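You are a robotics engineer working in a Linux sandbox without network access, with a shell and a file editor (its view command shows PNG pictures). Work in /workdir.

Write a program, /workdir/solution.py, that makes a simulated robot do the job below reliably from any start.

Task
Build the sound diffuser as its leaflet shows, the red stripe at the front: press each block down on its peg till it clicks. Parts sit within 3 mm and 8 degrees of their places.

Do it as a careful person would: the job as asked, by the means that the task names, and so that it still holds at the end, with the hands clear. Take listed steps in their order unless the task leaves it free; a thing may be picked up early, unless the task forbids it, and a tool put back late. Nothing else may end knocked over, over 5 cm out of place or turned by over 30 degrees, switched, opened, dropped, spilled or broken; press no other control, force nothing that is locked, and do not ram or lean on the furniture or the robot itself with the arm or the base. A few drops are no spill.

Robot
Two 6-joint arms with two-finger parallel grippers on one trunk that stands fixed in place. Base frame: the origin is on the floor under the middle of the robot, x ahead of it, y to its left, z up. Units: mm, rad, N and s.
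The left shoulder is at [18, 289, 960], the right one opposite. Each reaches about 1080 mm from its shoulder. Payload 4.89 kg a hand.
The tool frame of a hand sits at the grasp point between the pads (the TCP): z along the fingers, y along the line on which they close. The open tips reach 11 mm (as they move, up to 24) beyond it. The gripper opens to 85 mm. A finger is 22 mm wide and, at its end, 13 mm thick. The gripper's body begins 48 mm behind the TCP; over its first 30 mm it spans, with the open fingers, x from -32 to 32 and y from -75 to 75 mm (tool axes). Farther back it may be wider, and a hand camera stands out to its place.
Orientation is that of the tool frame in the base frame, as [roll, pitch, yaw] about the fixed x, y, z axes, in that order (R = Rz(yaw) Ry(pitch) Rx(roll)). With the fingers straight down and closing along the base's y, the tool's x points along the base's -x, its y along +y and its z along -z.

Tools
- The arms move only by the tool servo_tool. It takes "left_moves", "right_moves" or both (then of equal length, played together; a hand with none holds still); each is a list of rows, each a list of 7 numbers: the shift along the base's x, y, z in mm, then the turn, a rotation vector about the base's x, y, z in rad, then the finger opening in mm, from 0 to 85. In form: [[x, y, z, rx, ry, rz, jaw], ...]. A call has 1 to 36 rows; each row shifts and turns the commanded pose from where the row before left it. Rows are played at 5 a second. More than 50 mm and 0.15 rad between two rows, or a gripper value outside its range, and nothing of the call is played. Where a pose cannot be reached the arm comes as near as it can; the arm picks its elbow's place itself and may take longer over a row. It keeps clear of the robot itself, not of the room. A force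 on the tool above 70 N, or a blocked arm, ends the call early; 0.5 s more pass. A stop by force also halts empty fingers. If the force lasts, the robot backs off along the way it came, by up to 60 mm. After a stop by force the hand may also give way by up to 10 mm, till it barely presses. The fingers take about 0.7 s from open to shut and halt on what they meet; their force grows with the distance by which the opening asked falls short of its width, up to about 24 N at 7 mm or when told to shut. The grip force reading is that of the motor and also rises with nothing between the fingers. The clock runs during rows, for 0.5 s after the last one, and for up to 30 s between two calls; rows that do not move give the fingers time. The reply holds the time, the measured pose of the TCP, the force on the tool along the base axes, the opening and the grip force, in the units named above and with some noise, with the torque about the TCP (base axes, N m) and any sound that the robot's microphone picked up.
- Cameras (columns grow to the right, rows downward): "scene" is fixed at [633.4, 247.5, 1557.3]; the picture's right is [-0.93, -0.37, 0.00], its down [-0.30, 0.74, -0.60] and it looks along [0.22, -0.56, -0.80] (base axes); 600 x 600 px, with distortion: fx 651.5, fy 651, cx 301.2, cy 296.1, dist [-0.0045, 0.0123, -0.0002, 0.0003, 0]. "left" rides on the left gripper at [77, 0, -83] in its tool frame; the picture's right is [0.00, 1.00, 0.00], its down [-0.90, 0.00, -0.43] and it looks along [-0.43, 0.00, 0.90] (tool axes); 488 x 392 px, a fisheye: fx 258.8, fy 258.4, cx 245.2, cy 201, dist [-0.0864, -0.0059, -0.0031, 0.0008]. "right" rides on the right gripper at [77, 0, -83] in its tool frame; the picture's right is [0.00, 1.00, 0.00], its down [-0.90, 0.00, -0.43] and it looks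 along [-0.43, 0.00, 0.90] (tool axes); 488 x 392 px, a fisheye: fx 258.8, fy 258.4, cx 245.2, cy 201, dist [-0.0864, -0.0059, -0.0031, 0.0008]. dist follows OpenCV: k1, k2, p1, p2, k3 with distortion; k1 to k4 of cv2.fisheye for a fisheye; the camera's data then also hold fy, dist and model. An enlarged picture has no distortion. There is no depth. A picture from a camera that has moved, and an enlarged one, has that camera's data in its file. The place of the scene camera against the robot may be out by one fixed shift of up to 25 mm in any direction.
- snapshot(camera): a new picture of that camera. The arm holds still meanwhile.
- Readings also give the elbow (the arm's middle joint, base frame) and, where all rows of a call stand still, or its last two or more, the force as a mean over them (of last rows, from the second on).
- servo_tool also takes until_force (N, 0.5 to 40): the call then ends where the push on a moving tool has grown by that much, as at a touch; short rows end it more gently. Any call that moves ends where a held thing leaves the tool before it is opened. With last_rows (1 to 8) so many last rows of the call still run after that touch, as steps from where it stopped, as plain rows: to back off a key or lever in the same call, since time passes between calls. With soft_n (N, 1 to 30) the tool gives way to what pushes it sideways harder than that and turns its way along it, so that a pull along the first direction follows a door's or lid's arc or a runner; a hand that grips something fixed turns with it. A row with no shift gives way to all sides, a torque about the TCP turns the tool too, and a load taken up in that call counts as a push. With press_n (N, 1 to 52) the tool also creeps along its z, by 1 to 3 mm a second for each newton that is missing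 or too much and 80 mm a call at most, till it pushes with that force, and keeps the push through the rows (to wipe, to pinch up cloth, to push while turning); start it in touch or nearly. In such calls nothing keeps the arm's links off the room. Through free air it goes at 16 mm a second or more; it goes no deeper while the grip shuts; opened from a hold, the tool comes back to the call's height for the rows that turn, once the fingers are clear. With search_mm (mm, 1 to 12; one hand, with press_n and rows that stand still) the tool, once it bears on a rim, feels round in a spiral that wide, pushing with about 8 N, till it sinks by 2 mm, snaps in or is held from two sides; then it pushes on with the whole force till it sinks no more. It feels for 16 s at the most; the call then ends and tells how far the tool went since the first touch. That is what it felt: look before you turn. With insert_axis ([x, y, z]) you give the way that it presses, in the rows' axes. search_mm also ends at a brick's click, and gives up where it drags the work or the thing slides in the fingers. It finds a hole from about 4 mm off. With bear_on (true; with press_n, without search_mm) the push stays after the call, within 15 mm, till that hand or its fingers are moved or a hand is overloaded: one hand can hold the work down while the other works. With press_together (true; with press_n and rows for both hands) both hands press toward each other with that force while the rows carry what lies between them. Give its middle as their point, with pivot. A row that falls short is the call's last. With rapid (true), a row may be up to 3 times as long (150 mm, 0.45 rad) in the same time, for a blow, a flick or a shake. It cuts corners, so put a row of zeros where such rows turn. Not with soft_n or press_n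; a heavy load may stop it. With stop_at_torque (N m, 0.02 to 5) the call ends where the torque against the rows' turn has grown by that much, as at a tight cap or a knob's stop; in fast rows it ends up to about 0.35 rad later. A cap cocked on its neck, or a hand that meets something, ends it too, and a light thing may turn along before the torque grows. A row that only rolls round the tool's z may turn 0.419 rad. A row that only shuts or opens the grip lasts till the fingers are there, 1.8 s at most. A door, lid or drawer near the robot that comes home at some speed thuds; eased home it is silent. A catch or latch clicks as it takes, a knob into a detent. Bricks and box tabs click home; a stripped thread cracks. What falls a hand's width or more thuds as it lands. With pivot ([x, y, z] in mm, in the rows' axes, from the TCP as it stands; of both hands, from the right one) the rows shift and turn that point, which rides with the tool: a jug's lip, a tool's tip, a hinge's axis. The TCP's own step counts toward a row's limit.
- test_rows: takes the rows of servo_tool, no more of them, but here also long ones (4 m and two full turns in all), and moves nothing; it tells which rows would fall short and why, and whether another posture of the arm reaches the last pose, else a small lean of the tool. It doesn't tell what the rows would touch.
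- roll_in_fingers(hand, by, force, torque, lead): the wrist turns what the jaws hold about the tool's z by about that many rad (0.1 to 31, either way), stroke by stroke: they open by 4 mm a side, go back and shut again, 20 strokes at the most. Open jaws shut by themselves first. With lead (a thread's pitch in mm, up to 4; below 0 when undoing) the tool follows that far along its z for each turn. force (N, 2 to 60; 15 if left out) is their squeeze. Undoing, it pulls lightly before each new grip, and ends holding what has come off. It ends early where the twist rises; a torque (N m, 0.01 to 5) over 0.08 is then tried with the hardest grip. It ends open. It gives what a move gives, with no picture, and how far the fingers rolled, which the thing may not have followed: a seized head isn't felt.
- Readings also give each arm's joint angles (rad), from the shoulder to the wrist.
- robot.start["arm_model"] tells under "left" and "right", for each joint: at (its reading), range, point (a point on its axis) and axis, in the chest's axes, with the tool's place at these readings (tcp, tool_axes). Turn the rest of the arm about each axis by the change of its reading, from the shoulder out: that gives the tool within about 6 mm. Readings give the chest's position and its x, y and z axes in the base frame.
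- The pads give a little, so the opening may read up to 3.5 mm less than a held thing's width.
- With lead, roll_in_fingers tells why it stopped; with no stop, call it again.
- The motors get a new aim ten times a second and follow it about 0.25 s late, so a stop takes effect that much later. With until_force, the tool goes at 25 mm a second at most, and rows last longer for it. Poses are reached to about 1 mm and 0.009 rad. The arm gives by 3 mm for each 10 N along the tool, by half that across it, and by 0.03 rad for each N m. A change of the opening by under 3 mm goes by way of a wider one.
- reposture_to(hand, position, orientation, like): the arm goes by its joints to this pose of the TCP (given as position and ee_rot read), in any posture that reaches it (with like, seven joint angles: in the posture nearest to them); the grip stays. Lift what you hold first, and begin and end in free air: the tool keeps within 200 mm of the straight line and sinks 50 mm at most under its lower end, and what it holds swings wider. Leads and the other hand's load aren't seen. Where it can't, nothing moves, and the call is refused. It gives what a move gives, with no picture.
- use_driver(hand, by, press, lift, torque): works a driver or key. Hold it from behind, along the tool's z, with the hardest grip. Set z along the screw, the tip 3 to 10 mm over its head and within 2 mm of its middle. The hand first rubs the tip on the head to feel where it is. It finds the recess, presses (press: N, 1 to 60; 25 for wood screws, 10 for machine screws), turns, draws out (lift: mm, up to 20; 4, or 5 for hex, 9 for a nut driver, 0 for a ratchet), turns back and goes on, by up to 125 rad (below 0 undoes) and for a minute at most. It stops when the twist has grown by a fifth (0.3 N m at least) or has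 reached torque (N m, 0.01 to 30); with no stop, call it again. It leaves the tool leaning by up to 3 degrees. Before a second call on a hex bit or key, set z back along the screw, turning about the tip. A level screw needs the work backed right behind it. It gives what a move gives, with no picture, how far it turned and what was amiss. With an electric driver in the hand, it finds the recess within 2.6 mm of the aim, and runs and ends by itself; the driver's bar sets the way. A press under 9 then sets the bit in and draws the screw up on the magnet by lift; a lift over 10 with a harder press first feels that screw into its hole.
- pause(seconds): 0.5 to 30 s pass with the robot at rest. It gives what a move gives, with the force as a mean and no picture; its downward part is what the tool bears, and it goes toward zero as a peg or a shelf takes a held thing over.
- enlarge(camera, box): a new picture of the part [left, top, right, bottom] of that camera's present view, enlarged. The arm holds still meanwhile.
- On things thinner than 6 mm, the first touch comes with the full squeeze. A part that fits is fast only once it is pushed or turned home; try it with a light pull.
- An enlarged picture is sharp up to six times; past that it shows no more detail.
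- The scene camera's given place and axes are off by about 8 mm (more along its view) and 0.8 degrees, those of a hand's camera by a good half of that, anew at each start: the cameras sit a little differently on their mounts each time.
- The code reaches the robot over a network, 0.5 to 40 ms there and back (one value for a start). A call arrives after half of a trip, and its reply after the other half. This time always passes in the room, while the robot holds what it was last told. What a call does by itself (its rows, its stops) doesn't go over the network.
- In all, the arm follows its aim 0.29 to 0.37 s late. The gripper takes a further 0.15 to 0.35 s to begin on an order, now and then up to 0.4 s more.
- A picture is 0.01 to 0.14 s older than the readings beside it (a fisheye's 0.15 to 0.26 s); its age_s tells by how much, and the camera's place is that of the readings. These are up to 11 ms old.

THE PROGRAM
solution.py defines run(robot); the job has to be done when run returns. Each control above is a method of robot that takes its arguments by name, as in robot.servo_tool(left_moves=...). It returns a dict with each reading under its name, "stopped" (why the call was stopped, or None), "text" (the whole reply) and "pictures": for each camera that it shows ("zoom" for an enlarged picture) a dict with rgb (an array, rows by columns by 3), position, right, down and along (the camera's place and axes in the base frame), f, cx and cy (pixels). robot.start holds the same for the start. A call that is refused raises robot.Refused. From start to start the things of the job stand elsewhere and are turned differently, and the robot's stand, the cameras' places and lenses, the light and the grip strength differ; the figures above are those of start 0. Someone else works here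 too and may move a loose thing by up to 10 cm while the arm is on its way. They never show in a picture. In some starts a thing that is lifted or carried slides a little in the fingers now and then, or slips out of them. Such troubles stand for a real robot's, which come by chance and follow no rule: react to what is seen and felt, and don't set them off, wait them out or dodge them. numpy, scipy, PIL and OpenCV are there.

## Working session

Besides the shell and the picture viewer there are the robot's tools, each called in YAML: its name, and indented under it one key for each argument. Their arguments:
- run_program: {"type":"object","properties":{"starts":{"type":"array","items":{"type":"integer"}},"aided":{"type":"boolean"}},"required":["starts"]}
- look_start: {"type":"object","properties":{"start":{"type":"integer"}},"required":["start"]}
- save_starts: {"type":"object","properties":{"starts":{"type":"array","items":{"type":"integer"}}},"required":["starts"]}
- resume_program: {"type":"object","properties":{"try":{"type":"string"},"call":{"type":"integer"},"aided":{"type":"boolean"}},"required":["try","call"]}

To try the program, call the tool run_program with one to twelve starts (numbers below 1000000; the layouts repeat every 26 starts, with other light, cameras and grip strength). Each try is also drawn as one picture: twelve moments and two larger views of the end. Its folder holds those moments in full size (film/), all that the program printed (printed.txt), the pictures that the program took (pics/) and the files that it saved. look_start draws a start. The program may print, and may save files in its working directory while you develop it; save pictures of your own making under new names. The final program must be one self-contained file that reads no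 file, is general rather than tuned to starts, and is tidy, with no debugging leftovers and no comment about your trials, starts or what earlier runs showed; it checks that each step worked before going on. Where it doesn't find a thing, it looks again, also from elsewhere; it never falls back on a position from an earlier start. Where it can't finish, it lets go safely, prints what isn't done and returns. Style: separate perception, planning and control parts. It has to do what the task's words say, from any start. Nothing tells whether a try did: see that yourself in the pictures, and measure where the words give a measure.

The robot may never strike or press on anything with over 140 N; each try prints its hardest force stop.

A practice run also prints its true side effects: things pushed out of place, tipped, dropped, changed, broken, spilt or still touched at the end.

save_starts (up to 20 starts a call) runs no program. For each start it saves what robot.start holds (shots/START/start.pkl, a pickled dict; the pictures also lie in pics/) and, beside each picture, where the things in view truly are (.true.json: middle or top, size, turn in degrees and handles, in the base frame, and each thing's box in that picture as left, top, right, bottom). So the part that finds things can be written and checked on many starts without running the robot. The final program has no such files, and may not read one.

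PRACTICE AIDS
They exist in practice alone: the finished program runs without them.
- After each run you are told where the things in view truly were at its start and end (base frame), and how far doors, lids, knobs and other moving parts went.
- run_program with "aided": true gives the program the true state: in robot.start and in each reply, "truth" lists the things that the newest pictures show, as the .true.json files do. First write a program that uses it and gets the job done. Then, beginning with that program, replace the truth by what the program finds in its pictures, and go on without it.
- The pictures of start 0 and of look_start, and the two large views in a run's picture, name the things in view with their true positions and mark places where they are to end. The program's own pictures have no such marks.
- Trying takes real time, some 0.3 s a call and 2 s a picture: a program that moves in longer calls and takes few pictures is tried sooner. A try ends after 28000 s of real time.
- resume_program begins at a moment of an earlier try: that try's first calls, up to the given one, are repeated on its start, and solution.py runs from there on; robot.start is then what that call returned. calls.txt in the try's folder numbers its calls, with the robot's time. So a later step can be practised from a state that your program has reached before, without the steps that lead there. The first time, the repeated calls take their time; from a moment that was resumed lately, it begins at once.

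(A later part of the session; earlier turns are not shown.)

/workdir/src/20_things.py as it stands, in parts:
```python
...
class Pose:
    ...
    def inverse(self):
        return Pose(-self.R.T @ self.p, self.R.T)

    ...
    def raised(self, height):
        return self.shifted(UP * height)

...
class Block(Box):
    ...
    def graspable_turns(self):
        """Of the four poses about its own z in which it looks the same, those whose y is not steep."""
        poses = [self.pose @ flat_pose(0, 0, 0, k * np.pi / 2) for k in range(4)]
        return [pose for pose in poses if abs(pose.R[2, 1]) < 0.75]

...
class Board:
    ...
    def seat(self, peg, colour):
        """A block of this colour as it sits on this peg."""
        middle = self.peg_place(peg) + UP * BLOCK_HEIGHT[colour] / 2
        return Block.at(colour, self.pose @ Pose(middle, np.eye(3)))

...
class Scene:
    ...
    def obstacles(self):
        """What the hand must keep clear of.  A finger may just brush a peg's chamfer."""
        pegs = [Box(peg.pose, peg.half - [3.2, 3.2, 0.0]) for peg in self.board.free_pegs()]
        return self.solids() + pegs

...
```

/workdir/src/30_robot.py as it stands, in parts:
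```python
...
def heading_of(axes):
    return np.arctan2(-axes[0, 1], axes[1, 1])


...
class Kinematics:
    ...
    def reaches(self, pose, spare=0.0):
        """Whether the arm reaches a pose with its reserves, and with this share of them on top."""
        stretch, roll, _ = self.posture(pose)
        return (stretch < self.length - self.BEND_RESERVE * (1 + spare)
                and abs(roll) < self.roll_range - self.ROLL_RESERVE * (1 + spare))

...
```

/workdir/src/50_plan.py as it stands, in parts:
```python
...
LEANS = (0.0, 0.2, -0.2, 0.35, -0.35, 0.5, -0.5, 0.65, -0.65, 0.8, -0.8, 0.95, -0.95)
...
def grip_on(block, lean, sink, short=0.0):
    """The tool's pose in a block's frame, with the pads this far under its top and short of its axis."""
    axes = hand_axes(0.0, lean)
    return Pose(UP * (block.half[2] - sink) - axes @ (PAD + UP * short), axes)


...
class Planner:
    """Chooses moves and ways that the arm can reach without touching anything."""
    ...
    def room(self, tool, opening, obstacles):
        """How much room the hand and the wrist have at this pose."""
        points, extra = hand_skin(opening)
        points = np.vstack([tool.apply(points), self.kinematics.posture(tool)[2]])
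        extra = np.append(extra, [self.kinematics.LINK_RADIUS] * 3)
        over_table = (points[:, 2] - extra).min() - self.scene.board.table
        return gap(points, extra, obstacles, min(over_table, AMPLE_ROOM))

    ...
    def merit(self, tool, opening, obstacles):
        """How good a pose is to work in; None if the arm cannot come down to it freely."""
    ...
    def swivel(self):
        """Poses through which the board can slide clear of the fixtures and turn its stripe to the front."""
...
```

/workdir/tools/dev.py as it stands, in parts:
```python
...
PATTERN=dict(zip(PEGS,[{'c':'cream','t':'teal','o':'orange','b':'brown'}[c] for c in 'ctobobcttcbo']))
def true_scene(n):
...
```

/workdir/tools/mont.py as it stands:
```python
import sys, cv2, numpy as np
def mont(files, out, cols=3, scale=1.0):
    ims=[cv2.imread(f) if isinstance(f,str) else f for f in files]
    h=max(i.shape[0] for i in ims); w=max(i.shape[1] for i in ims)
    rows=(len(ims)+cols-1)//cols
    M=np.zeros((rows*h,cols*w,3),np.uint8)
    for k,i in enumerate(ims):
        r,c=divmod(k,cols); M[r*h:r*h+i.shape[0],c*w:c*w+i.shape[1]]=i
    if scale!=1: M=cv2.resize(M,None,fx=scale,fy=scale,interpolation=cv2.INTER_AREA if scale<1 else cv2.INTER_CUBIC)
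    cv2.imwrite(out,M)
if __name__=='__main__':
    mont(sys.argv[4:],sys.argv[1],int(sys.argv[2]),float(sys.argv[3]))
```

```bash
cd /workdir; cat src/70_build.py src/90_rec.py; cat exp/x6.py exp/t18.py tools/dev.py tools/lg.sh tools/build.sh
```

```text
LEFT_HAND_AWAY = Pose(np.array([430.0, 400.0, 1080.0]), hand_axes(0.0))
GUARD_FORCE, PRESS_FORCE, FIRM_FORCE = 8.0, 13.0, 21.0
FRONT_TOLERANCE = 0.3
MOST_STEPS_A_BLOCK, MOST_REPEATS = 26, 3


class Builder:
    """Does the job step by step, and checks each step."""

    def __init__(self, robot):
        self.robot, self.arm, self.scene = robot, Arm(robot, "right"), Scene()
        self.planner = Planner(self.arm.kinematics, self.scene)
        self.pilot = Pilot(self.arm, self.planner)
        self.scout = Scout(self.pilot)
        self.origin = None  # the last block that was gripped, as it was before that
        self.in_doubt = False  # whether things may have moved since they were last seen
        self.inspected = False  # whether the finished diffuser was looked over since it was last touched

    def take(self, move):
        """Grips a loose block."""
        arm, scene = self.arm, self.scene
        arm.jaw = move.opening
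        self.pilot.go(backed_off(move.start @ move.grip))
        block = self.scout.check_block(move.block, move.start)
        log("  move tilt %.2f" % np.arccos(min(1, -(move.start @ move.grip).R[2, 2])), move.opening, move.peg or (move.goal.p, move.goal.R[2, 2]))
        self.grip(block.pose @ move.grip)
        scene.loose = scene.without(move.block).loose
        scene.load, self.origin = block.carried_by(arm.pose.inverse()), block
        self.scout.check_load()

    def grip(self, tool):
        """Comes down to a pose from above it and closes the fingers on the block that is there."""
        arm, entry, opening = self.arm, backed_off(tool), self.arm.jaw
        arm.home_in(entry.raised(self.height_over(entry)), 1)
        lowered = arm.aim.raised(-self.height_over(entry))
        if not self.pilot.move([lowered, lowered.shifted(tool.p - entry.p)], 5.0, until_force=GUARD_FORCE):
            raise Trouble("the hand met something on its way down to a block")
        arm.home_in(tool, 2)
        arm.set_jaw(0.0)
        if not arm.holds(BLOCK_WIDTH):
            arm.set_jaw(opening)
            raise Trouble("the fingers did not close on a block")

    def height_over(self, tool):
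        return self.arm.pose.p[2] - tool.p[2]

    def seat(self, move):
        """Carries the block to its peg, clicks it on and lets go."""
        scene, on_board = self.scene, self.scene.board.pose.inverse() @ move.goal

        def seated():
            return scene.board.pose @ on_board @ scene.load.pose.inverse()

        self.pilot.go(seated())
        self.measure(8.0)
        for _ in range(4):
            above = seated().raised(self.planner.passage(move.peg)[0][2] + 4)
            level = max(self.arm.aim.p[2], above.p[2])
            self.make_sure_of_room(seated())
            poses = [pose.raised(level - pose.p[2]) for pose in (self.arm.aim, above)] + [above]
            if not self.pilot.move(poses, 5.0, until_force=PRESS_FORCE):
                raise Trouble("the hand met something over the board")
            self.measure(5.0)
            self.make_sure_of_room(seated())
            self.arm.sounds = ""
            if self.thread(seated(), self.planner.passage(move.peg)) and self.click(seated()):
                scene.board.built[move.peg], scene.load = scene.load.colour, None
                return self.pilot.get_clear()
        raise Trouble("a block does not click onto its peg")

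    def measure(self, reach):
        self.scout.check_load()
        self.scout.check_board(reach)

    def make_sure_of_room(self, tool):
        room = self.planner.room(tool, RELEASE_OPENING, self.scene.obstacles())
        if room < 0.3 or not self.arm.kinematics.reaches(tool, -0.6):
            raise Trouble("the block has shifted too far in the fingers")

    def thread(self, seated, passage):
        """Lowers the block between its neighbours and onto its peg; true if it went on."""
        arm, pilot = self.arm, self.pilot
        arm.home_in(seated.shifted(passage[0]))
        poses = [arm.aim.shifted(shift - passage[0]) for shift in passage[1:]]
        if poses and not pilot.move(poses, 3.0, until_force=PRESS_FORCE):
            log("  rim", arm.pose.p - seated.p, arm.force)
            return False
        for _ in range(3):
            free = pilot.rise(5.0 - self.height_over(seated), 1.2, until_force=PRESS_FORCE)
            log("  peg", free, arm.pose.p - seated.p, turn_vector(arm.pose.R @ seated.R.T) * 1e3, arm.force)
            if self.height_over(seated) < 8.0:
                return True
            if not free:
                break
            pilot.move([arm.aim.raised(7.0), arm.aim.shifted(arm.force * [0.25, 0.25, 0.0] + UP * 7.0)], 5.0)
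        return False

    def click(self, seated):
        """Presses the block down till it clicks and opens the fingers; true if it stays fast."""
        arm = self.arm
        for force in (PRESS_FORCE, FIRM_FORCE):
            if not arm.clicked:
                self.pilot.rise(-0.5 * force - self.height_over(seated), 1.2, until_force=force)
                log("  press", arm.pose.p - seated.p, arm.force)
        if arm.clicked:
            self.pilot.rise(-1.2, settle=False)
            arm.set_jaw(RELEASE_OPENING)
            if not arm.clicked:
                arm.set_jaw(0.0)
        return arm.clicked

    def set_down(self, move):
        """Carries the block to a place on the table and leaves it there."""
        pilot, scene = self.pilot, self.scene
        pilot.go(move.goal @ scene.load.pose.inverse())
        try:
            self.scout.check_load()
        except Trouble as trouble:
            print(f"Setting it down by feel: {trouble}.")
        tool = move.goal @ scene.load.pose.inverse()
        scene.loose.append(scene.load.posed(move.goal))
        pilot.move([tool.raised(self.height_over(tool)), tool.raised(6.0)], 5.0, until_force=GUARD_FORCE)
        if self.height_over(tool) > 14:
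            raise Trouble("something is in the way of setting a block down")
        self.leave(16.0)

    def leave(self, depth):
        """Lowers the load till it rests on something, and lets go."""
        self.in_doubt = True
        self.pilot.rise(-depth, 1.2, settle=False, until_force=3.0)
        log("  left", self.arm.pose.p, self.arm.force)
        self.arm.set_jaw(RELEASE_OPENING)
        self.scene.load = None
        self.pilot.get_clear()

    def unload(self):
        """Gets the block in the hand back onto the table."""
        move = self.planner.unloading(self.origin)
        if move:
            self.set_down(move)
        else:
            self.pilot.try_to_go(self.origin.pose @ self.scene.load.pose.inverse())
            self.leave(self.pilot.held.bottom - self.scene.board.table + 10)

    def press_on(self, block):
        """Presses on a block with the shut fingertips; true if that made it click."""
        tool = self.planner.over(block)
        if not tool:
            return False
        self.arm.jaw = 0.0
        self.pilot.go(tool)
        self.arm.sounds = ""
        if self.pilot.move([tool], 5.0, until_force=FIRM_FORCE):
            self.pilot.rise(-30.0, 1.5, until_force=FIRM_FORCE)
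        log("  pushed", self.arm.pose.p - tool.p, self.arm.force)
        self.pilot.get_clear()
        return self.arm.clicked

    def move_block(self):
        """Seats the next block, or shifts one so that this can be done."""
        move = self.planner.next_move()
        if not move:
            raise Trouble(f"no {self.scene.next_colour()} block can be brought to its peg")
        self.inspected = False
        self.take(move)
        if move.peg:
            self.seat(move)
        else:
            self.set_down(move)

    def turn_board(self):
        """Slides the finished diffuser round by a tall block, towards having its stripe at the front."""
        arm, board, tools = self.arm, self.scene.board, self.planner.stroke()
        if not tools:
            raise Trouble("the diffuser cannot be turned")
        self.inspected, arm.jaw = False, PICK_OPENINGS[-1]
        self.pilot.go(backed_off(tools[0]))
        self.grip(tools[0])
        start, offset = arm.pose, tools[0].inverse() @ arm.aim
        log("turn", len(tools), "tilt %.2f" % np.arccos(min(1, -start.R[2, 2])), "%.0f" % np.degrees(board.turn_to_front), arm.force)
        self.pilot.move([tool @ offset for tool in tools[1:]], until_force=FIRM_FORCE)
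        log("  turned", arm.force, arm.reading["right_ft_torque"], arm.pose.p - tools[-1].p, turn_vector(arm.pose.R @ tools[-1].R.T) * 1e3, arm.fastenings)
        moved = arm.pose @ start.inverse() @ board.pose
        self.scene.board = board.posed(flat_pose(*moved.p[:2], board.pose.p[2], moved.yaw))
        arm.set_jaw(RELEASE_OPENING)
        self.pilot.get_clear()

    def inspect(self):
        self.scout.check_work()
        self.inspected = True

    def review(self):
        """Looks at everything anew, and presses home a block that has slid onto its own peg."""
        scene = self.scene
        if scene.load:
            self.unload()
        self.pilot.get_clear()
        self.scout.take_stock()
        for block in scene.loose:
            peg = scene.peg_under(block)
            if peg and (self.press_on(block) or self.arm.fastenings > len(scene.board.built)):
                scene.board.built[peg], scene.loose = block.colour, scene.without(block).loose
        self.in_doubt = False

    def next_step(self):
        """What is to be done next, or None."""
        scene = self.scene
        if not scene.pattern:
            return self.scout.explore
        if self.in_doubt:
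            return self.review
        if scene.next_colour():
            return self.move_block
        if not self.inspected:
            return self.inspect
        return self.turn_board if abs(scene.board.turn_to_front) > FRONT_TOLERANCE else None

    def work(self):
        """Takes step after step, looking again after each trouble, for as long as that gets it on."""
        steps, troubles, record = 0, [], 0
        while step := self.next_step():
            try:
                step()
            except Trouble as trouble:
                log("TROUBLE", trouble)
                troubles.append(str(trouble))
                if troubles.count(str(trouble)) == MOST_REPEATS:
                    raise
                print(f"Looking again: {trouble}.")
                self.in_doubt = bool(self.scene.pattern)
            steps += 1
            if self.scene.seated > record:
                steps, troubles, record = 0, [], self.scene.seated
            elif steps > MOST_STEPS_A_BLOCK:
                raise Trouble("the work is getting nowhere")

    def withdraw(self):
        """Leaves whatever is in the fingers on the table, and takes the hand up."""
        with suppress(Trouble):
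            if self.scene.load:
                self.unload()
        with suppress(Trouble):
            if self.scene.load:
                self.leave(self.pilot.held.bottom - self.scene.board.table + 10)
            self.pilot.get_clear()

    def build(self):
        scene = self.scene
        try:
            Arm(self.robot, "left").follow([LEFT_HAND_AWAY], settle=False)
            self.work()
            print("Done: all blocks sit on their pegs as the leaflet shows, with the red stripe at the front.")
        except Trouble as trouble:
            print(f"Not done: {trouble}. {scene.seated} of {len(PEGS)} blocks are on their pegs.")
        self.withdraw()
        log("fastenings", self.arm.fastenings)


def run(robot):
    Builder(robot).build()


import pickle as _pickle, time as _time, traceback as _tb, sys as _sys, types as _types, os as _os
_mod = _types.ModuleType("sol"); _sys.modules["sol"] = _mod
for _n, _c in list(globals().items()):
    if isinstance(_c, type) and _c.__module__ == __name__:
        _c.__module__ = "sol"; setattr(_mod, _n, _c)
Match.__repr__ = lambda m: "M(%.2f %.2f %d)" % (m.edges, m.paint, m.sight)
_B, _LOG, _REC, _STATES = [None], [], [None], {}
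_init = Builder.__init__


def _init2(self, robot):
    _init(self, robot); _B[0] = self


Builder.__init__ = _init2


PATTERN = dict(zip(PEGS, [{'c': 'cream', 't': 'teal', 'o': 'orange', 'b': 'brown'}[c] for c in 'ctobobcttcbo']))


def _state():
    b = _B[0]
    if b is not None:
        _STATES[len(_REC[0].calls)] = _pickle.dumps(({"scene": b.scene, "in_doubt": b.in_doubt},
                                                     {k: v for k, v in b.arm.__dict__.items() if k not in ("robot", "reading")}))


class _Recorder:
    def __init__(self, robot):
        self._robot, self.start, self.Refused, self.calls = robot, robot.start, robot.Refused, []

    def __getattr__(self, name):
        def call(**kw):
            try:
                reply = getattr(self._robot, name)(**kw)
            except self.Refused as e:
                self.calls.append((name, kw, str(e)))
                raise
            self.calls.append((name, kw, reply))
            _state()
            return reply
        return call


def resumed(robot, folder, call):
    start, calls = _pickle.load(open("/workdir/runs/%s/rec.pkl" % folder, "rb"))
    own, arm = _pickle.loads(_pickle.load(open("/workdir/runs/%s/states.pkl" % folder, "rb"))[call])
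    robot.start, robot.calls = start, calls[:call]
    b = Builder(robot)
    b.scene.__dict__.update(own["scene"].__dict__); b.in_doubt = own["in_doubt"]; b.arm.__dict__.update(arm)
    b.arm.reading = [r for _, _, r in calls[:call] if not isinstance(r, str) and "right_position" in r][-1]
    return b


def log(*a):
    _LOG.append("[%d] " % (len(_REC[0].calls) if _REC[0] else 0) + " ".join(str(x) for x in a))


_run = run


def run(robot):
    np.set_printoptions(suppress=True, precision=2, linewidth=200)
    rec = _REC[0] = _Recorder(robot)
    t0, c0 = _time.time(), _time.process_time()
    try:
        globals().get("experiment", _run)(rec)
    except Exception:
        log(_tb.format_exc())
        raise
    finally:
        log("real %.0f cpu %.0f" % (_time.time() - t0, _time.process_time() - c0))
        _pickle.dump((rec.start, rec.calls), open("rec.pkl", "wb"))
        _pickle.dump(_STATES, open("states.pkl", "wb"))
        open("log.txt", "w").write("\n".join(_LOG) + "\n")
def experiment(robot):
    b=Builder(robot); arm=b.arm
    rng=np.random.default_rng(int(abs(robot.start['right_position'][0])*100))
    plan={int(k):str(rng.choice(['travel','travel','travel','hover','thread'])) for k in rng.choice(np.arange(1,13),2,replace=False)}
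    log('PLAN',plan); count=[0]; play=arm.play; take=b.take
    def take2(move):
        take(move); count[0]+=bool(move.peg)
    def play2(rows,**options):
        phase=plan.get(count[0]) if b.scene.load else None
        step=max(np.linalg.norm(r[:3]) for r in rows) if rows else 0
        if (phase=='travel' and step>20) or (phase=='hover' and 5<step<10.1 and not options) or (phase=='thread' and options.get('until_force')==PRESS_FORCE):
            del plan[count[0]]
            k=int(rng.integers(1,max(len(rows)-2,2)))
            log('DROP',phase,k,len(rows),b.scene.load.colour)
            rows=[list(r) for r in rows[:k]]; rows[-1][6]=47.; rows+=[[0,0,0,0,0,0,47.]]*3+[[0,0,0,0,0,0,0.]]*2
            if phase!='travel': rows=rows[:-2]
            play(rows); arm.aim=arm.pose
            arm.reading=dict(arm.reading,stopped='left the tool')
            if phase!='travel': arm.jaw=47.
            return False
        return play(rows,**options)
    arm.play=play2; b.take=take2
    global _state
    def _state():
        _STATES[len(_REC[0].calls)] = _pickle.dumps(({"scene": b.scene, "in_doubt": b.in_doubt},{k: v for k, v in b.arm.__dict__.items() if k not in ("robot", "reading","play")}))
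    b.build()
exec(open('/workdir/tools/dev.py').read())
for n in map(int,sys.argv[1:]):
    kin,sc=true_scene(n); sc.loose=[]; sc.board.built=dict(PATTERN); P=Planner(kin,sc); out=[]; p0=sc.board.pose.p; t0=time.time()
    for k in range(6):
        if abs(sc.board.turn_to_front)<.3: break
        T=P.stroke()
        if not T: out.append('FAIL'); break
        new=T[-1]@T[0].inverse()@sc.board.pose; out.append('%.0f(tilt %.2f)'%(np.degrees(wrap(new.yaw-sc.board.pose.yaw)),np.arccos(min(1,-T[0].R[2,2])))); sc.board=sc.board.posed(new)
    print(n,p0[:2],out,'left %.0f'%np.degrees(sc.board.turn_to_front),'shift',(sc.board.pose.p-p0)[:2],'%.0fs'%(time.time()-t0))
import sys,glob,pickle,time,numpy as np,cv2,os
sys.path.insert(0,'/workdir/tools')
from mont import mont
np.set_printoptions(suppress=True,precision=2,linewidth=200)
def log(*a): pass
for f in sorted(glob.glob('/workdir/src/[1-8]*.py')): exec(compile(open(f).read(),f,'exec'),globals())
def tool_of(r,side='right'): return Pose(np.array(r[side+'_position'],float),Rotation.from_euler('xyz',r[side+'_ee_rot']).as_matrix())
def load(d):
    s,calls=pickle.load(open(d+'/rec.pkl','rb')); last=s
    pic=s['pictures']['right']; A=np.c_[pic['right'],pic['down'],pic['along']]
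    cam=Camera(Pose(CAMERA_PLACE,Rotation.from_matrix(tool_of(s).R.T@A).as_matrix())); V=[]
    for i,(n,kw,r) in enumerate(calls):
        if isinstance(r,str): continue
        if 'right_position' in r: last=r
        if n in('snapshot','enlarge') and kw['camera']=='right':
            v=View(list(r['pictures'].values())[0],cam,tool_of(last),finger_boxes(last['right_opening'])+BODY_BOXES); v.call=i+1; v.truth=r.get('truth'); V.append(v)
    return s,calls,cam,V
def true_things(s,calls=()):
    T={}
    for t in s['truth']+[t for c in calls[-1:] for t in c[2].get('truth',[]) if 'leaflet' in t['name']]: T[(t['name'],tuple(t['centre']))]=t
    T=list(T.values()); b=[t for t in T if 'board' in t['name']][0]
    board=Board(flat_pose(*b['centre'][:2],758,np.radians(b['yaw'])))
    blocks=[Block.at(t['name'].split()[0],flat_pose(*t['centre'][:2],740+t['size'][2]/2,np.radians(t['yaw']))) for t in T if 'block' in t['name']]
    return board,blocks,T
def draw(v,pts_list,scale=2):
    im=cv2.resize(v.rgb[...,::-1].astype('uint8'),None,fx=scale,fy=scale,interpolation=cv2.INTER_CUBIC)
    for P,col in pts_list:
        if len(P):
            for u in v.project(P): cv2.circle(im,tuple(np.round((u+.5)*scale-.5).astype(int)),1,col,-1)
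    return im

Match.__repr__=lambda m:'M(%.2f %.2f %d)'%(m.edges,m.paint,m.sight)
def calibrated(d):
    s,calls,cam,V=load(d); p,R,cam.table_paint,bp,bR=pickle.load(open(d+'/cal.pkl','rb')); cam.mount=Pose(p,R)
    return s,calls,cam,V,Board(Pose(bp,bR))

PATTERN=dict(zip(PEGS,[{'c':'cream','t':'teal','o':'orange','b':'brown'}[c] for c in 'ctobobcttcbo']))
def true_scene(n):
    import json
    s=pickle.load(open(f'/workdir/shots/{n}/start.pkl','rb'))
    s['truth']=[t for f in glob.glob(f'/workdir/shots/{n}/pics/*.true.json') for t in json.load(open(f))['things']]
    b,blocks,T=true_things(s); fx=[]; s['T']=T
    for t in T:
        if t['name']=='diffuser leaflet': fx+=Leaflet(flat_pose(*t['centre'][:2],740,np.radians(t['yaw']))@flat_pose(127,-96.5,0,0)).solids()
        if 'feeder' in t['name']: fx.append(Feeder(flat_pose(*t['centre'],0),FEEDER/2).with_label())
    if len(fx)==1: fx+=Leaflet(flat_pose(max(max(k.pose.p[0] for k in blocks)+45,b.plate().corners()[:,0].max()+30),b.pose.p[1]-110,740,-np.pi/2)).solids()
    hull=cv2.convexHull(np.vstack([k.corners()[:,:2] for k in blocks+[b.plate(),fx[0]]]).astype('f'))
    return Kinematics(s['arm_model']['right'],np.array(s['chest position'])),Scene(b,blocks,fx,PATTERN,hull)
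import types
_mod=types.ModuleType('sol'); sys.modules['sol']=_mod
for _n,_c in list(globals().items()):
    if isinstance(_c,type): setattr(_mod,_n,_c)
def state(d,call): return pickle.loads(pickle.load(open(d+'/states.pkl','rb'))[call])
def views_of(d):
    s,calls,cam,V=load(d); c=state(d,len(calls))[1]['camera']; cam.mount,cam.table_paint=c.mount,c.table_paint
    return s,calls,{v.call:v for v in V}
#!/bin/bash
# usage: lg.sh folder [pattern] [width]
grep -v "^\[[0-9]*\]     [a-z]* \[" runs/$1/log.txt | grep -v "   home\|the force on the tool changed\|socket [a-z]* 0.00 -0\|socket [a-z]* 0.00 0.00" | sed 's/array(//g; s/np.float64//g; s/  */ /g' | grep -E "${2:-.}" | cut -c1-${3:-150}
#!/bin/bash
cd /workdir; cat src/[1-8]*.py src/90_rec.py $1 > solution.py; python3 -c "import ast;ast.parse(open('solution.py').read())"; cat src/[1-8]*.py | wc -l
```

View /workdir/start0/pics/000_scene.png

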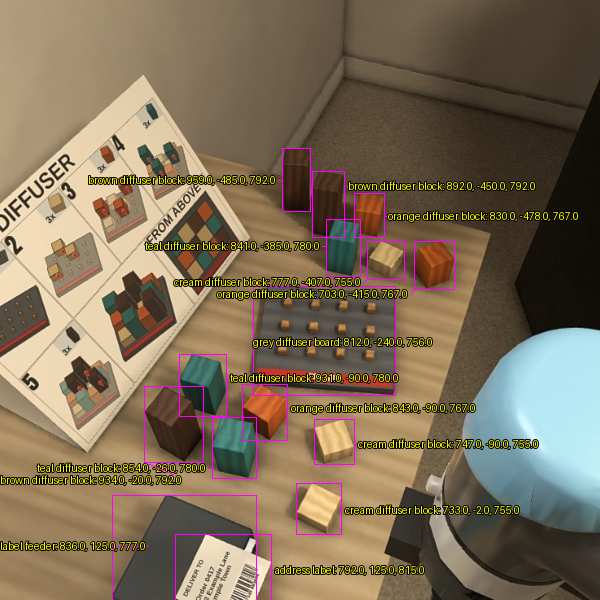

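```bash
cd /workdir; cat > exp/t19.py <<'E'
exec(open('/workdir/tools/dev.py').read())
for n in map(int,sys.argv[1:]):
    kin,sc=true_scene(n); sc.loose=[]; sc.board.built=dict(PATTERN); P=Planner(kin,sc); b=sc.board
    path=P.swivel(); print(n,b.pose.p,np.degrees(b.pose.yaw),len(path),path and path[-1].p,[ (f.pose.p,) for f in sc.fixtures])
    for peg,c in PATTERN.items():
        if c!='brown': continue
        h=b.seat(peg,c)
        for sink in (28,20,11):
            out=[]
            for lean,pose in itertools.product(LEANS,h.graspable_turns()):
                tool=pose@grip_on(h,lean,sink)
                r=all(kin.reaches(tool.raised(x),.6) for x in (0,135)); room=P.room(tool,49.,sc.obstacles())
                if r and room>0: 
                    tools=[s@b.pose.inverse()@tool for s in path]
                    k=len(list(itertools.takewhile(lambda p:P.merit(p,45.,sc.fixtures) is not None,tools)))
                    out.append('%.2f/%.0f/%.1f/%d'%(lean,np.degrees(heading_of(tool.R)),room,k))
            print(' ',peg,sink,out)
E
python3 exp/t19.py 5 7 24
```

```text
5 [ 949. -262.  758.] 94.0 58 [ 919. -262.  758.] [(array([823., 125., 777.]),), (array([1137.79, -245.  ,  870.85]),)]
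  (0, 3) 28 ['0.35/4/4.5/45', '0.50/4/2.8/41']
  (0, 3) 20 ['0.35/4/4.5/44', '0.50/4/4.5/41', '0.65/4/4.5/39']
  (0, 3) 11 ['0.35/4/4.5/44', '0.50/4/4.5/40', '0.65/4/4.5/39', '0.80/4/4.5/38', '0.95/4/1.4/37']
  (1, 1) 28 ['0.20/4/1.2/26']
  (1, 1) 20 ['0.20/4/4.1/26', '0.35/4/0.6/29']
  (1, 1) 11 ['0.20/4/4.5/25', '0.35/4/4.5/28', '0.50/4/2.8/30', '0.65/4/1.0/30']
  (2, 2) 28 ['0.00/94/4.5/26', '0.00/-86/4.5/38', '0.00/4/4.5/38', '0.20/94/1.2/20', '0.20/-86/4.5/49', '0.20/4/4.5/35', '-0.20/94/4.5/26', '-0.20/-86/1.2/20', '0.35/4/4.5/34', '0.50/4/4.5/34', '0.65/4/4.5/34', '0.80/4/4.5/33', '0.95/4/4.5/33']
  (2, 2) 20 ['0.00/94/4.5/26', '0.00/-86/4.5/37', '0.00/4/4.5/37', '0.20/94/4.1/19', '0.20/4/4.5/35', '-0.20/-86/4.1/19', '0.35/94/0.6/14', '0.35/4/4.5/34', '-0.35/-86/0.6/14', '0.50/4/4.5/34', '0.65/4/4.5/33', '0.80/4/4.5/33', '0.95/4/4.5/33']
  (2, 2) 11 ['0.00/94/4.5/26', '0.00/-86/4.5/36', '0.00/4/4.5/36', '0.20/94/4.5/18', '0.20/4/4.5/34', '-0.20/-86/4.5/18', '0.35/94/4.5/14', '0.35/4/4.5/34', '-0.35/-86/4.5/14', '0.50/94/2.8/11', '0.50/4/4.5/33', '-0.50/-86/2.8/11', '0.65/94/1.0/10', '0.65/4/4.5/33', '-0.65/-86/1.0/10', '0.80/4/4.5/33', '0.95/4/4.5/33']
7 [ 946. -318.  758.] 176.0 30 [ 936. -318.  758.] [(array([823.,  75., 777.]),), (array([1148.7 , -301.  ,  870.85]),)]
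  (0, 3) 28 ['0.00/-94/4.5/30', '0.00/86/4.5/23', '0.20/-94/4.5/30', '0.20/86/4.5/21', '-0.20/-94/4.5/21', '-0.20/86/4.5/23', '0.35/-94/4.5/30', '0.35/86/4.5/14', '-0.35/-94/4.5/14', '-0.35/86/4.5/23', '0.50/86/2.8/11', '-0.50/-94/2.8/11']
  (0, 3) 20 ['0.00/-94/4.5/30', '0.00/86/4.5/23', '0.20/-94/4.5/30', '0.20/86/4.5/20', '-0.20/-94/4.5/20', '-0.20/86/4.5/23', '0.35/-94/4.5/30', '0.35/86/4.5/13', '-0.35/-94/4.5/13', '-0.35/86/4.5/23', '0.50/86/4.5/11', '-0.50/-94/4.5/11', '0.65/86/4.5/9', '-0.65/-94/4.5/9']
  (0, 3) 11 ['0.00/-94/4.5/30', '0.00/-4/4.0/30', '0.00/86/4.5/23', '0.20/-94/4.5/30', '0.20/-4/2.0/30', '0.20/86/4.5/19', '-0.20/-94/4.5/19', '-0.20/86/4.5/23', '0.35/-4/0.8/30', '0.35/86/4.5/13', '-0.35/-94/4.5/13', '0.50/86/4.5/10', '-0.50/-94/4.5/10', '0.65/86/4.5/9', '-0.65/-94/4.5/9', '0.80/86/4.5/8', '-0.80/-94/4.5/8', '0.95/86/1.4/7', '-0.95/-94/1.4/7']
  (1, 1) 28 []
  (1, 1) 20 []
  (1, 1) 11 ['0.20/-4/2.0/18', '0.35/-4/0.8/26']
  (2, 2) 28 ['0.00/-94/4.5/6', '0.00/-4/4.5/6', '0.00/86/4.5/6', '0.20/-4/4.5/19', '0.20/86/4.5/5', '-0.20/-94/4.5/5', '0.35/-4/4.5/22', '0.35/86/4.5/4', '-0.35/-94/4.5/4', '0.50/-4/2.8/24', '0.50/86/4.5/4', '-0.50/-94/4.5/4', '0.65/86/4.5/4', '-0.65/-94/4.5/4', '0.80/86/4.5/3', '-0.80/-94/4.5/3', '0.95/86/4.5/3', '-0.95/-94/4.5/3']
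  (2, 2) 20 ['0.20/-4/4.5/18', '0.20/86/4.5/4', '-0.20/-94/4.5/4', '0.35/-4/4.5/22', '0.35/86/4.5/4', '-0.35/-94/4.5/4', '0.50/-4/4.5/24', '0.50/86/4.5/4', '-0.50/-94/4.5/4', '0.65/-4/4.5/25', '0.65/86/4.5/4', '-0.65/-94/4.5/4', '0.80/86/4.5/3', '-0.80/-94/4.5/3', '0.95/86/4.5/3', '-0.95/-94/4.5/3']
  (2, 2) 11 ['0.20/-4/4.5/17', '0.20/86/4.5/4', '-0.20/-94/4.5/4', '0.35/-4/4.5/21', '0.35/86/4.5/4', '-0.35/-94/4.5/4', '0.50/-4/4.5/24', '0.50/86/4.5/3', '-0.50/-94/4.5/3', '0.65/-4/4.5/25', '0.65/86/4.5/3', '-0.65/-94/4.5/3', '0.80/-4/4.5/26', '0.80/86/4.5/3', '-0.80/-94/4.5/3', '0.95/-4/1.4/26', '0.95/86/4.5/3', '-0.95/-94/4.5/3']
24 [ 931. -257.  758.] 101.0 54 [ 911. -257.  758.] [(array([823., 125., 777.]),), (array([1130.22, -240.  ,  870.85]),)]
  (0, 3) 28 ['0.20/11/4.5/48', '0.35/11/4.5/42', '0.50/11/2.8/38']
  (0, 3) 20 ['0.35/11/4.5/42', '0.50/11/4.5/38', '0.65/11/4.5/36']
  (0, 3) 11 ['0.35/11/4.5/41', '0.50/11/4.5/37', '0.65/11/4.5/36', '0.80/11/4.5/34', '0.95/11/1.4/33']
  (1, 1) 28 ['0.20/11/1.2/24']
  (1, 1) 20 ['0.20/11/4.1/24', '0.35/11/0.6/26']
  (1, 1) 11 ['0.20/11/4.5/23', '0.35/11/4.5/25', '0.50/11/2.8/27', '0.65/11/1.0/27']
  (2, 2) 28 ['0.00/101/4.5/22', '0.00/-79/4.5/37', '0.00/11/4.5/37', '0.20/101/1.2/18', '0.20/-79/4.5/47', '0.20/11/4.5/32', '-0.20/101/4.5/22', '-0.20/-79/1.2/18', '0.35/-79/4.5/50', '0.35/11/4.5/31', '-0.35/101/4.5/22', '0.50/-79/2.8/51', '0.50/11/4.5/31', '-0.50/101/2.8/22', '0.65/11/4.5/30', '0.80/11/4.5/30', '0.95/11/4.5/29']
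  (2, 2) 20 ['0.00/101/4.5/22', '0.00/-79/4.5/36', '0.00/11/4.5/36', '0.20/101/4.1/17', '0.20/-79/4.5/46', '0.20/11/4.5/32', '-0.20/101/4.5/22', '-0.20/-79/4.1/17', '0.35/101/0.6/11', '0.35/-79/4.5/49', '0.35/11/4.5/31', '-0.35/101/4.5/22', '-0.35/-79/0.6/11', '0.50/-79/4.5/51', '0.50/11/4.5/30', '-0.50/101/4.5/22', '0.65/-79/4.5/52', '0.65/11/4.5/30', '-0.65/101/4.5/22', '0.80/11/4.5/30', '0.95/11/4.5/29']
  (2, 2) 11 ['0.00/101/4.5/22', '0.00/-79/4.5/35', '0.00/11/4.5/35', '0.20/101/4.5/16', '0.20/-79/4.5/46', '0.20/11/4.5/31', '-0.20/101/4.5/22', '-0.20/-79/4.5/16', '0.35/101/4.5/11', '0.35/-79/4.5/49', '0.35/11/4.5/31', '-0.35/101/4.5/22', '-0.35/-79/4.5/11', '0.50/101/2.8/8', '0.50/-79/4.5/50', '0.50/11/4.5/30', '-0.50/101/4.5/22', '-0.50/-79/2.8/8', '0.65/101/1.0/7', '0.65/-79/4.5/51', '0.65/11/4.5/30', '-0.65/101/4.5/22', '-0.65/-79/1.0/7', '0.80/-79/4.5/52', '0.80/11/4.5/29', '-0.80/101/4.5/21', '0.95/-79/1.4/52', '0.95/11/4.5/29', '-0.95/101/1.4/21']
```

```bash
cd /workdir; cat runs/*/log.txt | grep -a "heard" | sed 's/^\[[0-9]*\] //' | sed 's/[0-9.]\+/N/g' | sort | uniq -c | sort -rn | head -30; cat src/40_view.py src/42_fit.py
```

```text
    116 heard snap
     16 heard thud
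      1 heard pop
# ======================================================================================
# Perception
# ======================================================================================

# A paint is a surface's redness, blueness and brightness, on log scales, against the table's.
PAINTS = {"table": (0.0, 0.0, 0.0), "shadow": (0.02, -0.02, -0.6), "cream": (-0.01, -0.1, 0.3),
          "orange": (0.35, -0.38, -0.45), "amber": (0.22, -0.22, -0.05), "teal": (-0.48, 0.17, -0.3),
          "brown": (0.16, -0.02, -0.9), "grey": (-0.05, 0.21, -0.5), "red": (1.0, 0.1, -0.75),
          "white": (-0.05, 0.2, 0.6)}
PAINT_SPREAD = np.array([0.06, 0.13, 0.55])


class Lens:
    """Maps points in a camera's frame to pixels, for a fisheye or an undistorted picture."""
    WIDEST = 1.05

    def __init__(self, picture):
        self.fisheye = picture["dist"] if picture.get("model") == "fisheye" else None
        self.focal = np.array([picture["f"], picture.get("fy", picture["f"])])
        self.size = np.array(picture["rgb"].shape[1::-1])
        # A fisheye's centre is counted from the first pixel's corner, not from its middle.
        self.centre = np.array([picture["cx"], picture["cy"]]) - (0.0 if self.fisheye is None else 0.5)

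    def project(self, points):
        side, depth = points[..., :2], points[..., 2:]
        if self.fisheye is None:
            return side / np.maximum(depth, 1.0) * self.focal + self.centre
        radius = np.hypot(side[..., :1], side[..., 1:]) + 1e-9
        angle = np.minimum(np.arctan2(radius, depth), 1.5)
        bent = angle * np.polyval([*self.fisheye[::-1], 1.0], angle ** 2)
        return side * (bent / radius) * self.focal + self.centre

    def rays(self, pixels):
        side = (pixels - self.centre) / self.focal
        if self.fisheye is not None:
            bent = np.linalg.norm(side, axis=-1, keepdims=True) + 1e-9
            angles = np.linspace(0, 1.4, 500)
            angle = np.interp(bent, angles * np.polyval([*self.fisheye[::-1], 1.0], angles ** 2), angles)
            side = side * np.tan(angle) / bent
        return unit(np.concatenate([side, np.ones_like(side[..., :1])], -1))

    def field(self):
        """A mask of the pixels that show the room."""
        pixels = np.indices(self.size[::-1])[::-1].transpose(1, 2, 0)
        inside = ((pixels > 2) & (pixels < self.size - 3)).all(-1)
        return (inside & (self.rays(pixels)[..., 2] > np.cos(self.WIDEST))).astype(np.uint8)


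@dataclass
class Camera:
    """What is known of the hand camera: its pose on the tool and how the table looks in it."""
    mount: Pose
    table_paint: np.ndarray = field(default_factory=lambda: np.zeros(3))


def lookup(image, pixels):
    """Bilinear samples of an image at any array of pixel places."""
    flat = pixels.reshape(-1, 2).astype(np.float32)
    padded = np.pad(flat, ((0, 512 - len(flat) % 512), (0, 0))).reshape(-1, 512, 2)
    found = cv2.remap(image, padded, None, cv2.INTER_LINEAR, borderMode=cv2.BORDER_REPLICATE)
    return found.reshape(-1, *image.shape[2:])[:len(flat)].reshape(pixels.shape[:-1] + image.shape[2:])


def likeness(paints, *names):
    """How likely it is that measured paints are one of the named ones."""
    known = np.array(list(PAINTS.values())) / PAINT_SPREAD
    gaps = (known ** 2).sum(1, keepdims=True) - 2 * known @ (paints.reshape(-1, 3) / PAINT_SPREAD).T
    odds = np.exp(gaps.min(0) - gaps)
    return (odds[[name in names for name in PAINTS]].sum(0) / odds.sum(0)).reshape(paints.shape[:-1])


class View:
    """A picture of the hand camera, with the tool's pose and the hand's parts to be masked out."""

    def __init__(self, picture, camera, tool, hand):
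        self.lens, self.camera, self.tool = Lens(picture), camera, tool
        self.rgb = cv2.GaussianBlur(picture["rgb"].astype(np.float32), (0, 0), 0.7)
        red, green, blue = np.log(self.rgb + 8).transpose(2, 0, 1)
        self.paint = np.dstack([red - green + (blue - green) / 3, blue - green, green])
        self.maps = {}
        self.clear = self.lens.field() * (1 - self.cover([box.carried_by(tool) for box in hand]))

    @property
    def eye(self):
        return self.tool @ self.camera.mount

    def project(self, points):
        return self.lens.project(self.eye.local(points))

    def cover(self, boxes, margin=2.5):
        """A mask of the pixels that the cuboids take up."""
        mask = np.zeros(self.rgb.shape[:2], np.uint8)
        for box in boxes:
            pixels = np.clip(self.project(Box(box.pose, box.half + margin).skin(15)), -5000, 5000)
            cv2.fillConvexPoly(mask, cv2.convexHull(pixels.astype(np.int32)), 1)
        return mask

    def sees(self, points, screens=()):
        """Which points are in the picture and hidden neither by the hand nor by the screens."""
        seen, eye = lookup(self.clear, self.project(points)) > 0, self.eye.p
        for box in screens:
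            seen[seen] = ~box.hides(eye, points[seen], -0.8)
        return seen

    def paints(self, points):
        return lookup(self.paint, self.project(points)) - self.camera.table_paint

    def likeness(self, *names):
        """The picture as a map of the likeness to the named paints."""
        if names not in self.maps:
            self.maps[names] = likeness(self.paint - self.camera.table_paint, *names).astype(np.float32)
        return self.maps[names]


CLEAR_EDGE = 0.15


class Trace:
    """The edges of a thing that one view should show, and what the picture holds across them."""

    def __init__(self, view, thing, screens):
        points, directions, haze = thing.outline(view.eye.p)
        seen = view.sees(points, [*thing.solids(), *screens])
        self.view, self.points, self.haze = view, points[seen], haze[seen]
        self.pixels = view.project(self.points)
        along = view.project(self.points + directions[seen]) - self.pixels
        self.normals = unit(along[:, ::-1] * [1, -1] + 1e-9)
        slope = np.stack([((view.project(self.points + axis) - self.pixels) * self.normals).sum(1)
                          for axis in np.eye(3)], -1)
        self.scale = np.linalg.norm(slope, axis=1)
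        self.across = unit(slope)

    def motion(self, frame):
        """How far each edge point moves across the line of sight for a step of the frame."""
        lever = np.cross(self.points - frame.p, self.across)
        return np.hstack([self.across @ frame.R, lever @ frame.R])

    def contrast(self, offsets, width=0.0):
        """The change of colour across each edge point, at these offsets from it."""
        middle = self.pixels[:, None] + (self.scale[:, None] * self.normals)[:, None] * offsets[:, None]
        half = (np.maximum(1.0, self.scale * width / 2)[:, None] * self.normals)[:, None]
        near, far = lookup(self.view.rgb, middle - half), lookup(self.view.rgb, middle + half)
        level = lookup(self.view.rgb, self.pixels).mean(-1)[:, None] + 30
        change = far - near
        change += 1.5 * (change - change.mean(-1, keepdims=True))
        return np.linalg.norm(change, axis=-1) / level

    def misses(self, window):
        """The offset of the best edge near each point, and how much it is to be trusted."""
        offsets = np.linspace(-window, window, 41)
        contrast = self.contrast(offsets)
        peaks = np.zeros_like(contrast, bool)
        peaks[:, 1:-1] = (contrast[:, 1:-1] >= contrast[:, :-2]) & (contrast[:, 1:-1] > contrast[:, 2:])
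        merit = peaks * contrast * (1 - 0.5 * (offsets / window) ** 2)
        return offsets[merit.argmax(1)], np.clip(merit.max(1) / CLEAR_EDGE, 0, 1) ** 2


def grid_of(*ranges):
    """All combinations of steps, from a (reach, spacing) pair or 0 for each of six freedoms."""
    ticks = [np.linspace(-r[0], r[0], 2 * round(r[0] / r[1]) + 1) if r else [0.0] for r in ranges]
    return np.stack(np.meshgrid(*ticks), -1).reshape(-1, 6)


def stepped(thing, axes, step):
    """The thing, shifted by step[:3] and turned about its origin by step[3:], both in these axes."""
    return thing.posed(Pose(thing.pose.p + axes @ step[:3], turn(axes @ step[3:]) @ thing.pose.R))


def search(thing, views, screens, steps, grain, axes=np.eye(3)):
    """The thing, moved by the step that lays its edges best on those in the views."""
    total = np.zeros(len(steps))
    for view in views:
        trace = Trace(view, thing, screens)
        if len(trace.points):
            index = np.rint(trace.motion(Pose(thing.pose.p, axes)) @ steps.T * (2 / grain)).astype(int)
            reach = np.abs(index).max()
            contrast = trace.contrast(np.arange(-reach, reach + 1) * grain / 2, grain)
            total += np.take_along_axis(contrast / (contrast + 2 * CLEAR_EDGE), index + reach, 1).sum(0)
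    return stepped(thing, axes, steps[total.argmax()]) if total.any() else thing


def refine(thing, views, screens, spread, mount_spread=np.zeros(6), windows=(2.5, 1.8, 1.5, 1.5), axes=np.eye(3)):
    """Fits the thing's pose, and the camera's mount if that is left free, to the edges.

    The spreads say how far each of the six freedoms is expected to be off.
    """
    spread, camera = np.concatenate([spread, mount_spread]), views[0].camera
    moved = np.zeros(12)
    for window in windows:
        rows, misses, trusts, noises = [], [], [], []
        for view in views:
            trace = Trace(view, thing, screens)
            miss, trust = trace.misses(window)
            rows.append(np.hstack([trace.motion(Pose(thing.pose.p, axes)), -trace.motion(view.eye)]) * spread)
            misses.append(miss)
            trusts.append(trust)
            noises.append(np.hypot(0.35 / trace.scale, 0.1 * window) + trace.haze)
        rows, misses, trusts, noises = map(np.concatenate, (rows, misses, trusts, noises))
        step = np.zeros(12)
        for _ in range(6):
            weights = trusts / (noises ** 2 + (misses - rows @ step) ** 2) / 6
            weighted = rows.T * weights
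            step = np.linalg.solve(weighted @ rows + np.eye(12), weighted @ misses - moved)
        moved += step
        thing = stepped(thing, axes, step[:6] * spread[:6])
        camera.mount = camera.mount.nudged(step[6:] * spread[6:])
    return thing


def paint_share(thing, views, screens):
    """The share of the thing's visible surface that shows its paint."""
    screens, likes = [*thing.solids(), *screens], [np.zeros(0)]
    for names, points in thing.patches():
        likes += [likeness(view.paints(points[view.sees(points, screens)]), *names) for view in views]
    likes = np.concatenate(likes)
    return likes.sum() / max(len(likes), 1)


@dataclass
class Match:
    """How well views bear out a thing: the shares of edges and paint found, and the edge points in sight."""
    edges: float
    paint: float
    sight: int

    @property
    def merit(self):
        return self.edges * self.paint

    @property
    def sure(self):
        return self.edges > 0.66 and self.paint > 0.55 and self.sight > 40

    @property
    def clear(self):
        return self.sure and self.edges > 0.8

    @property
    def refuted(self):
        return self.edges < 0.5 and self.sight > 40

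    @classmethod
    def of(cls, thing, views, screens):
        hits = []
        for view in views:
            trace = Trace(view, thing, screens)
            miss, trust = trace.misses(2.5)
            hits += list(np.sqrt(trust) * (np.abs(miss) < 0.5 + 0.7 / trace.scale + trace.haze / 2))
        return cls(sum(hits) / max(len(hits), 1), paint_share(thing, views, screens), len(hits))
```

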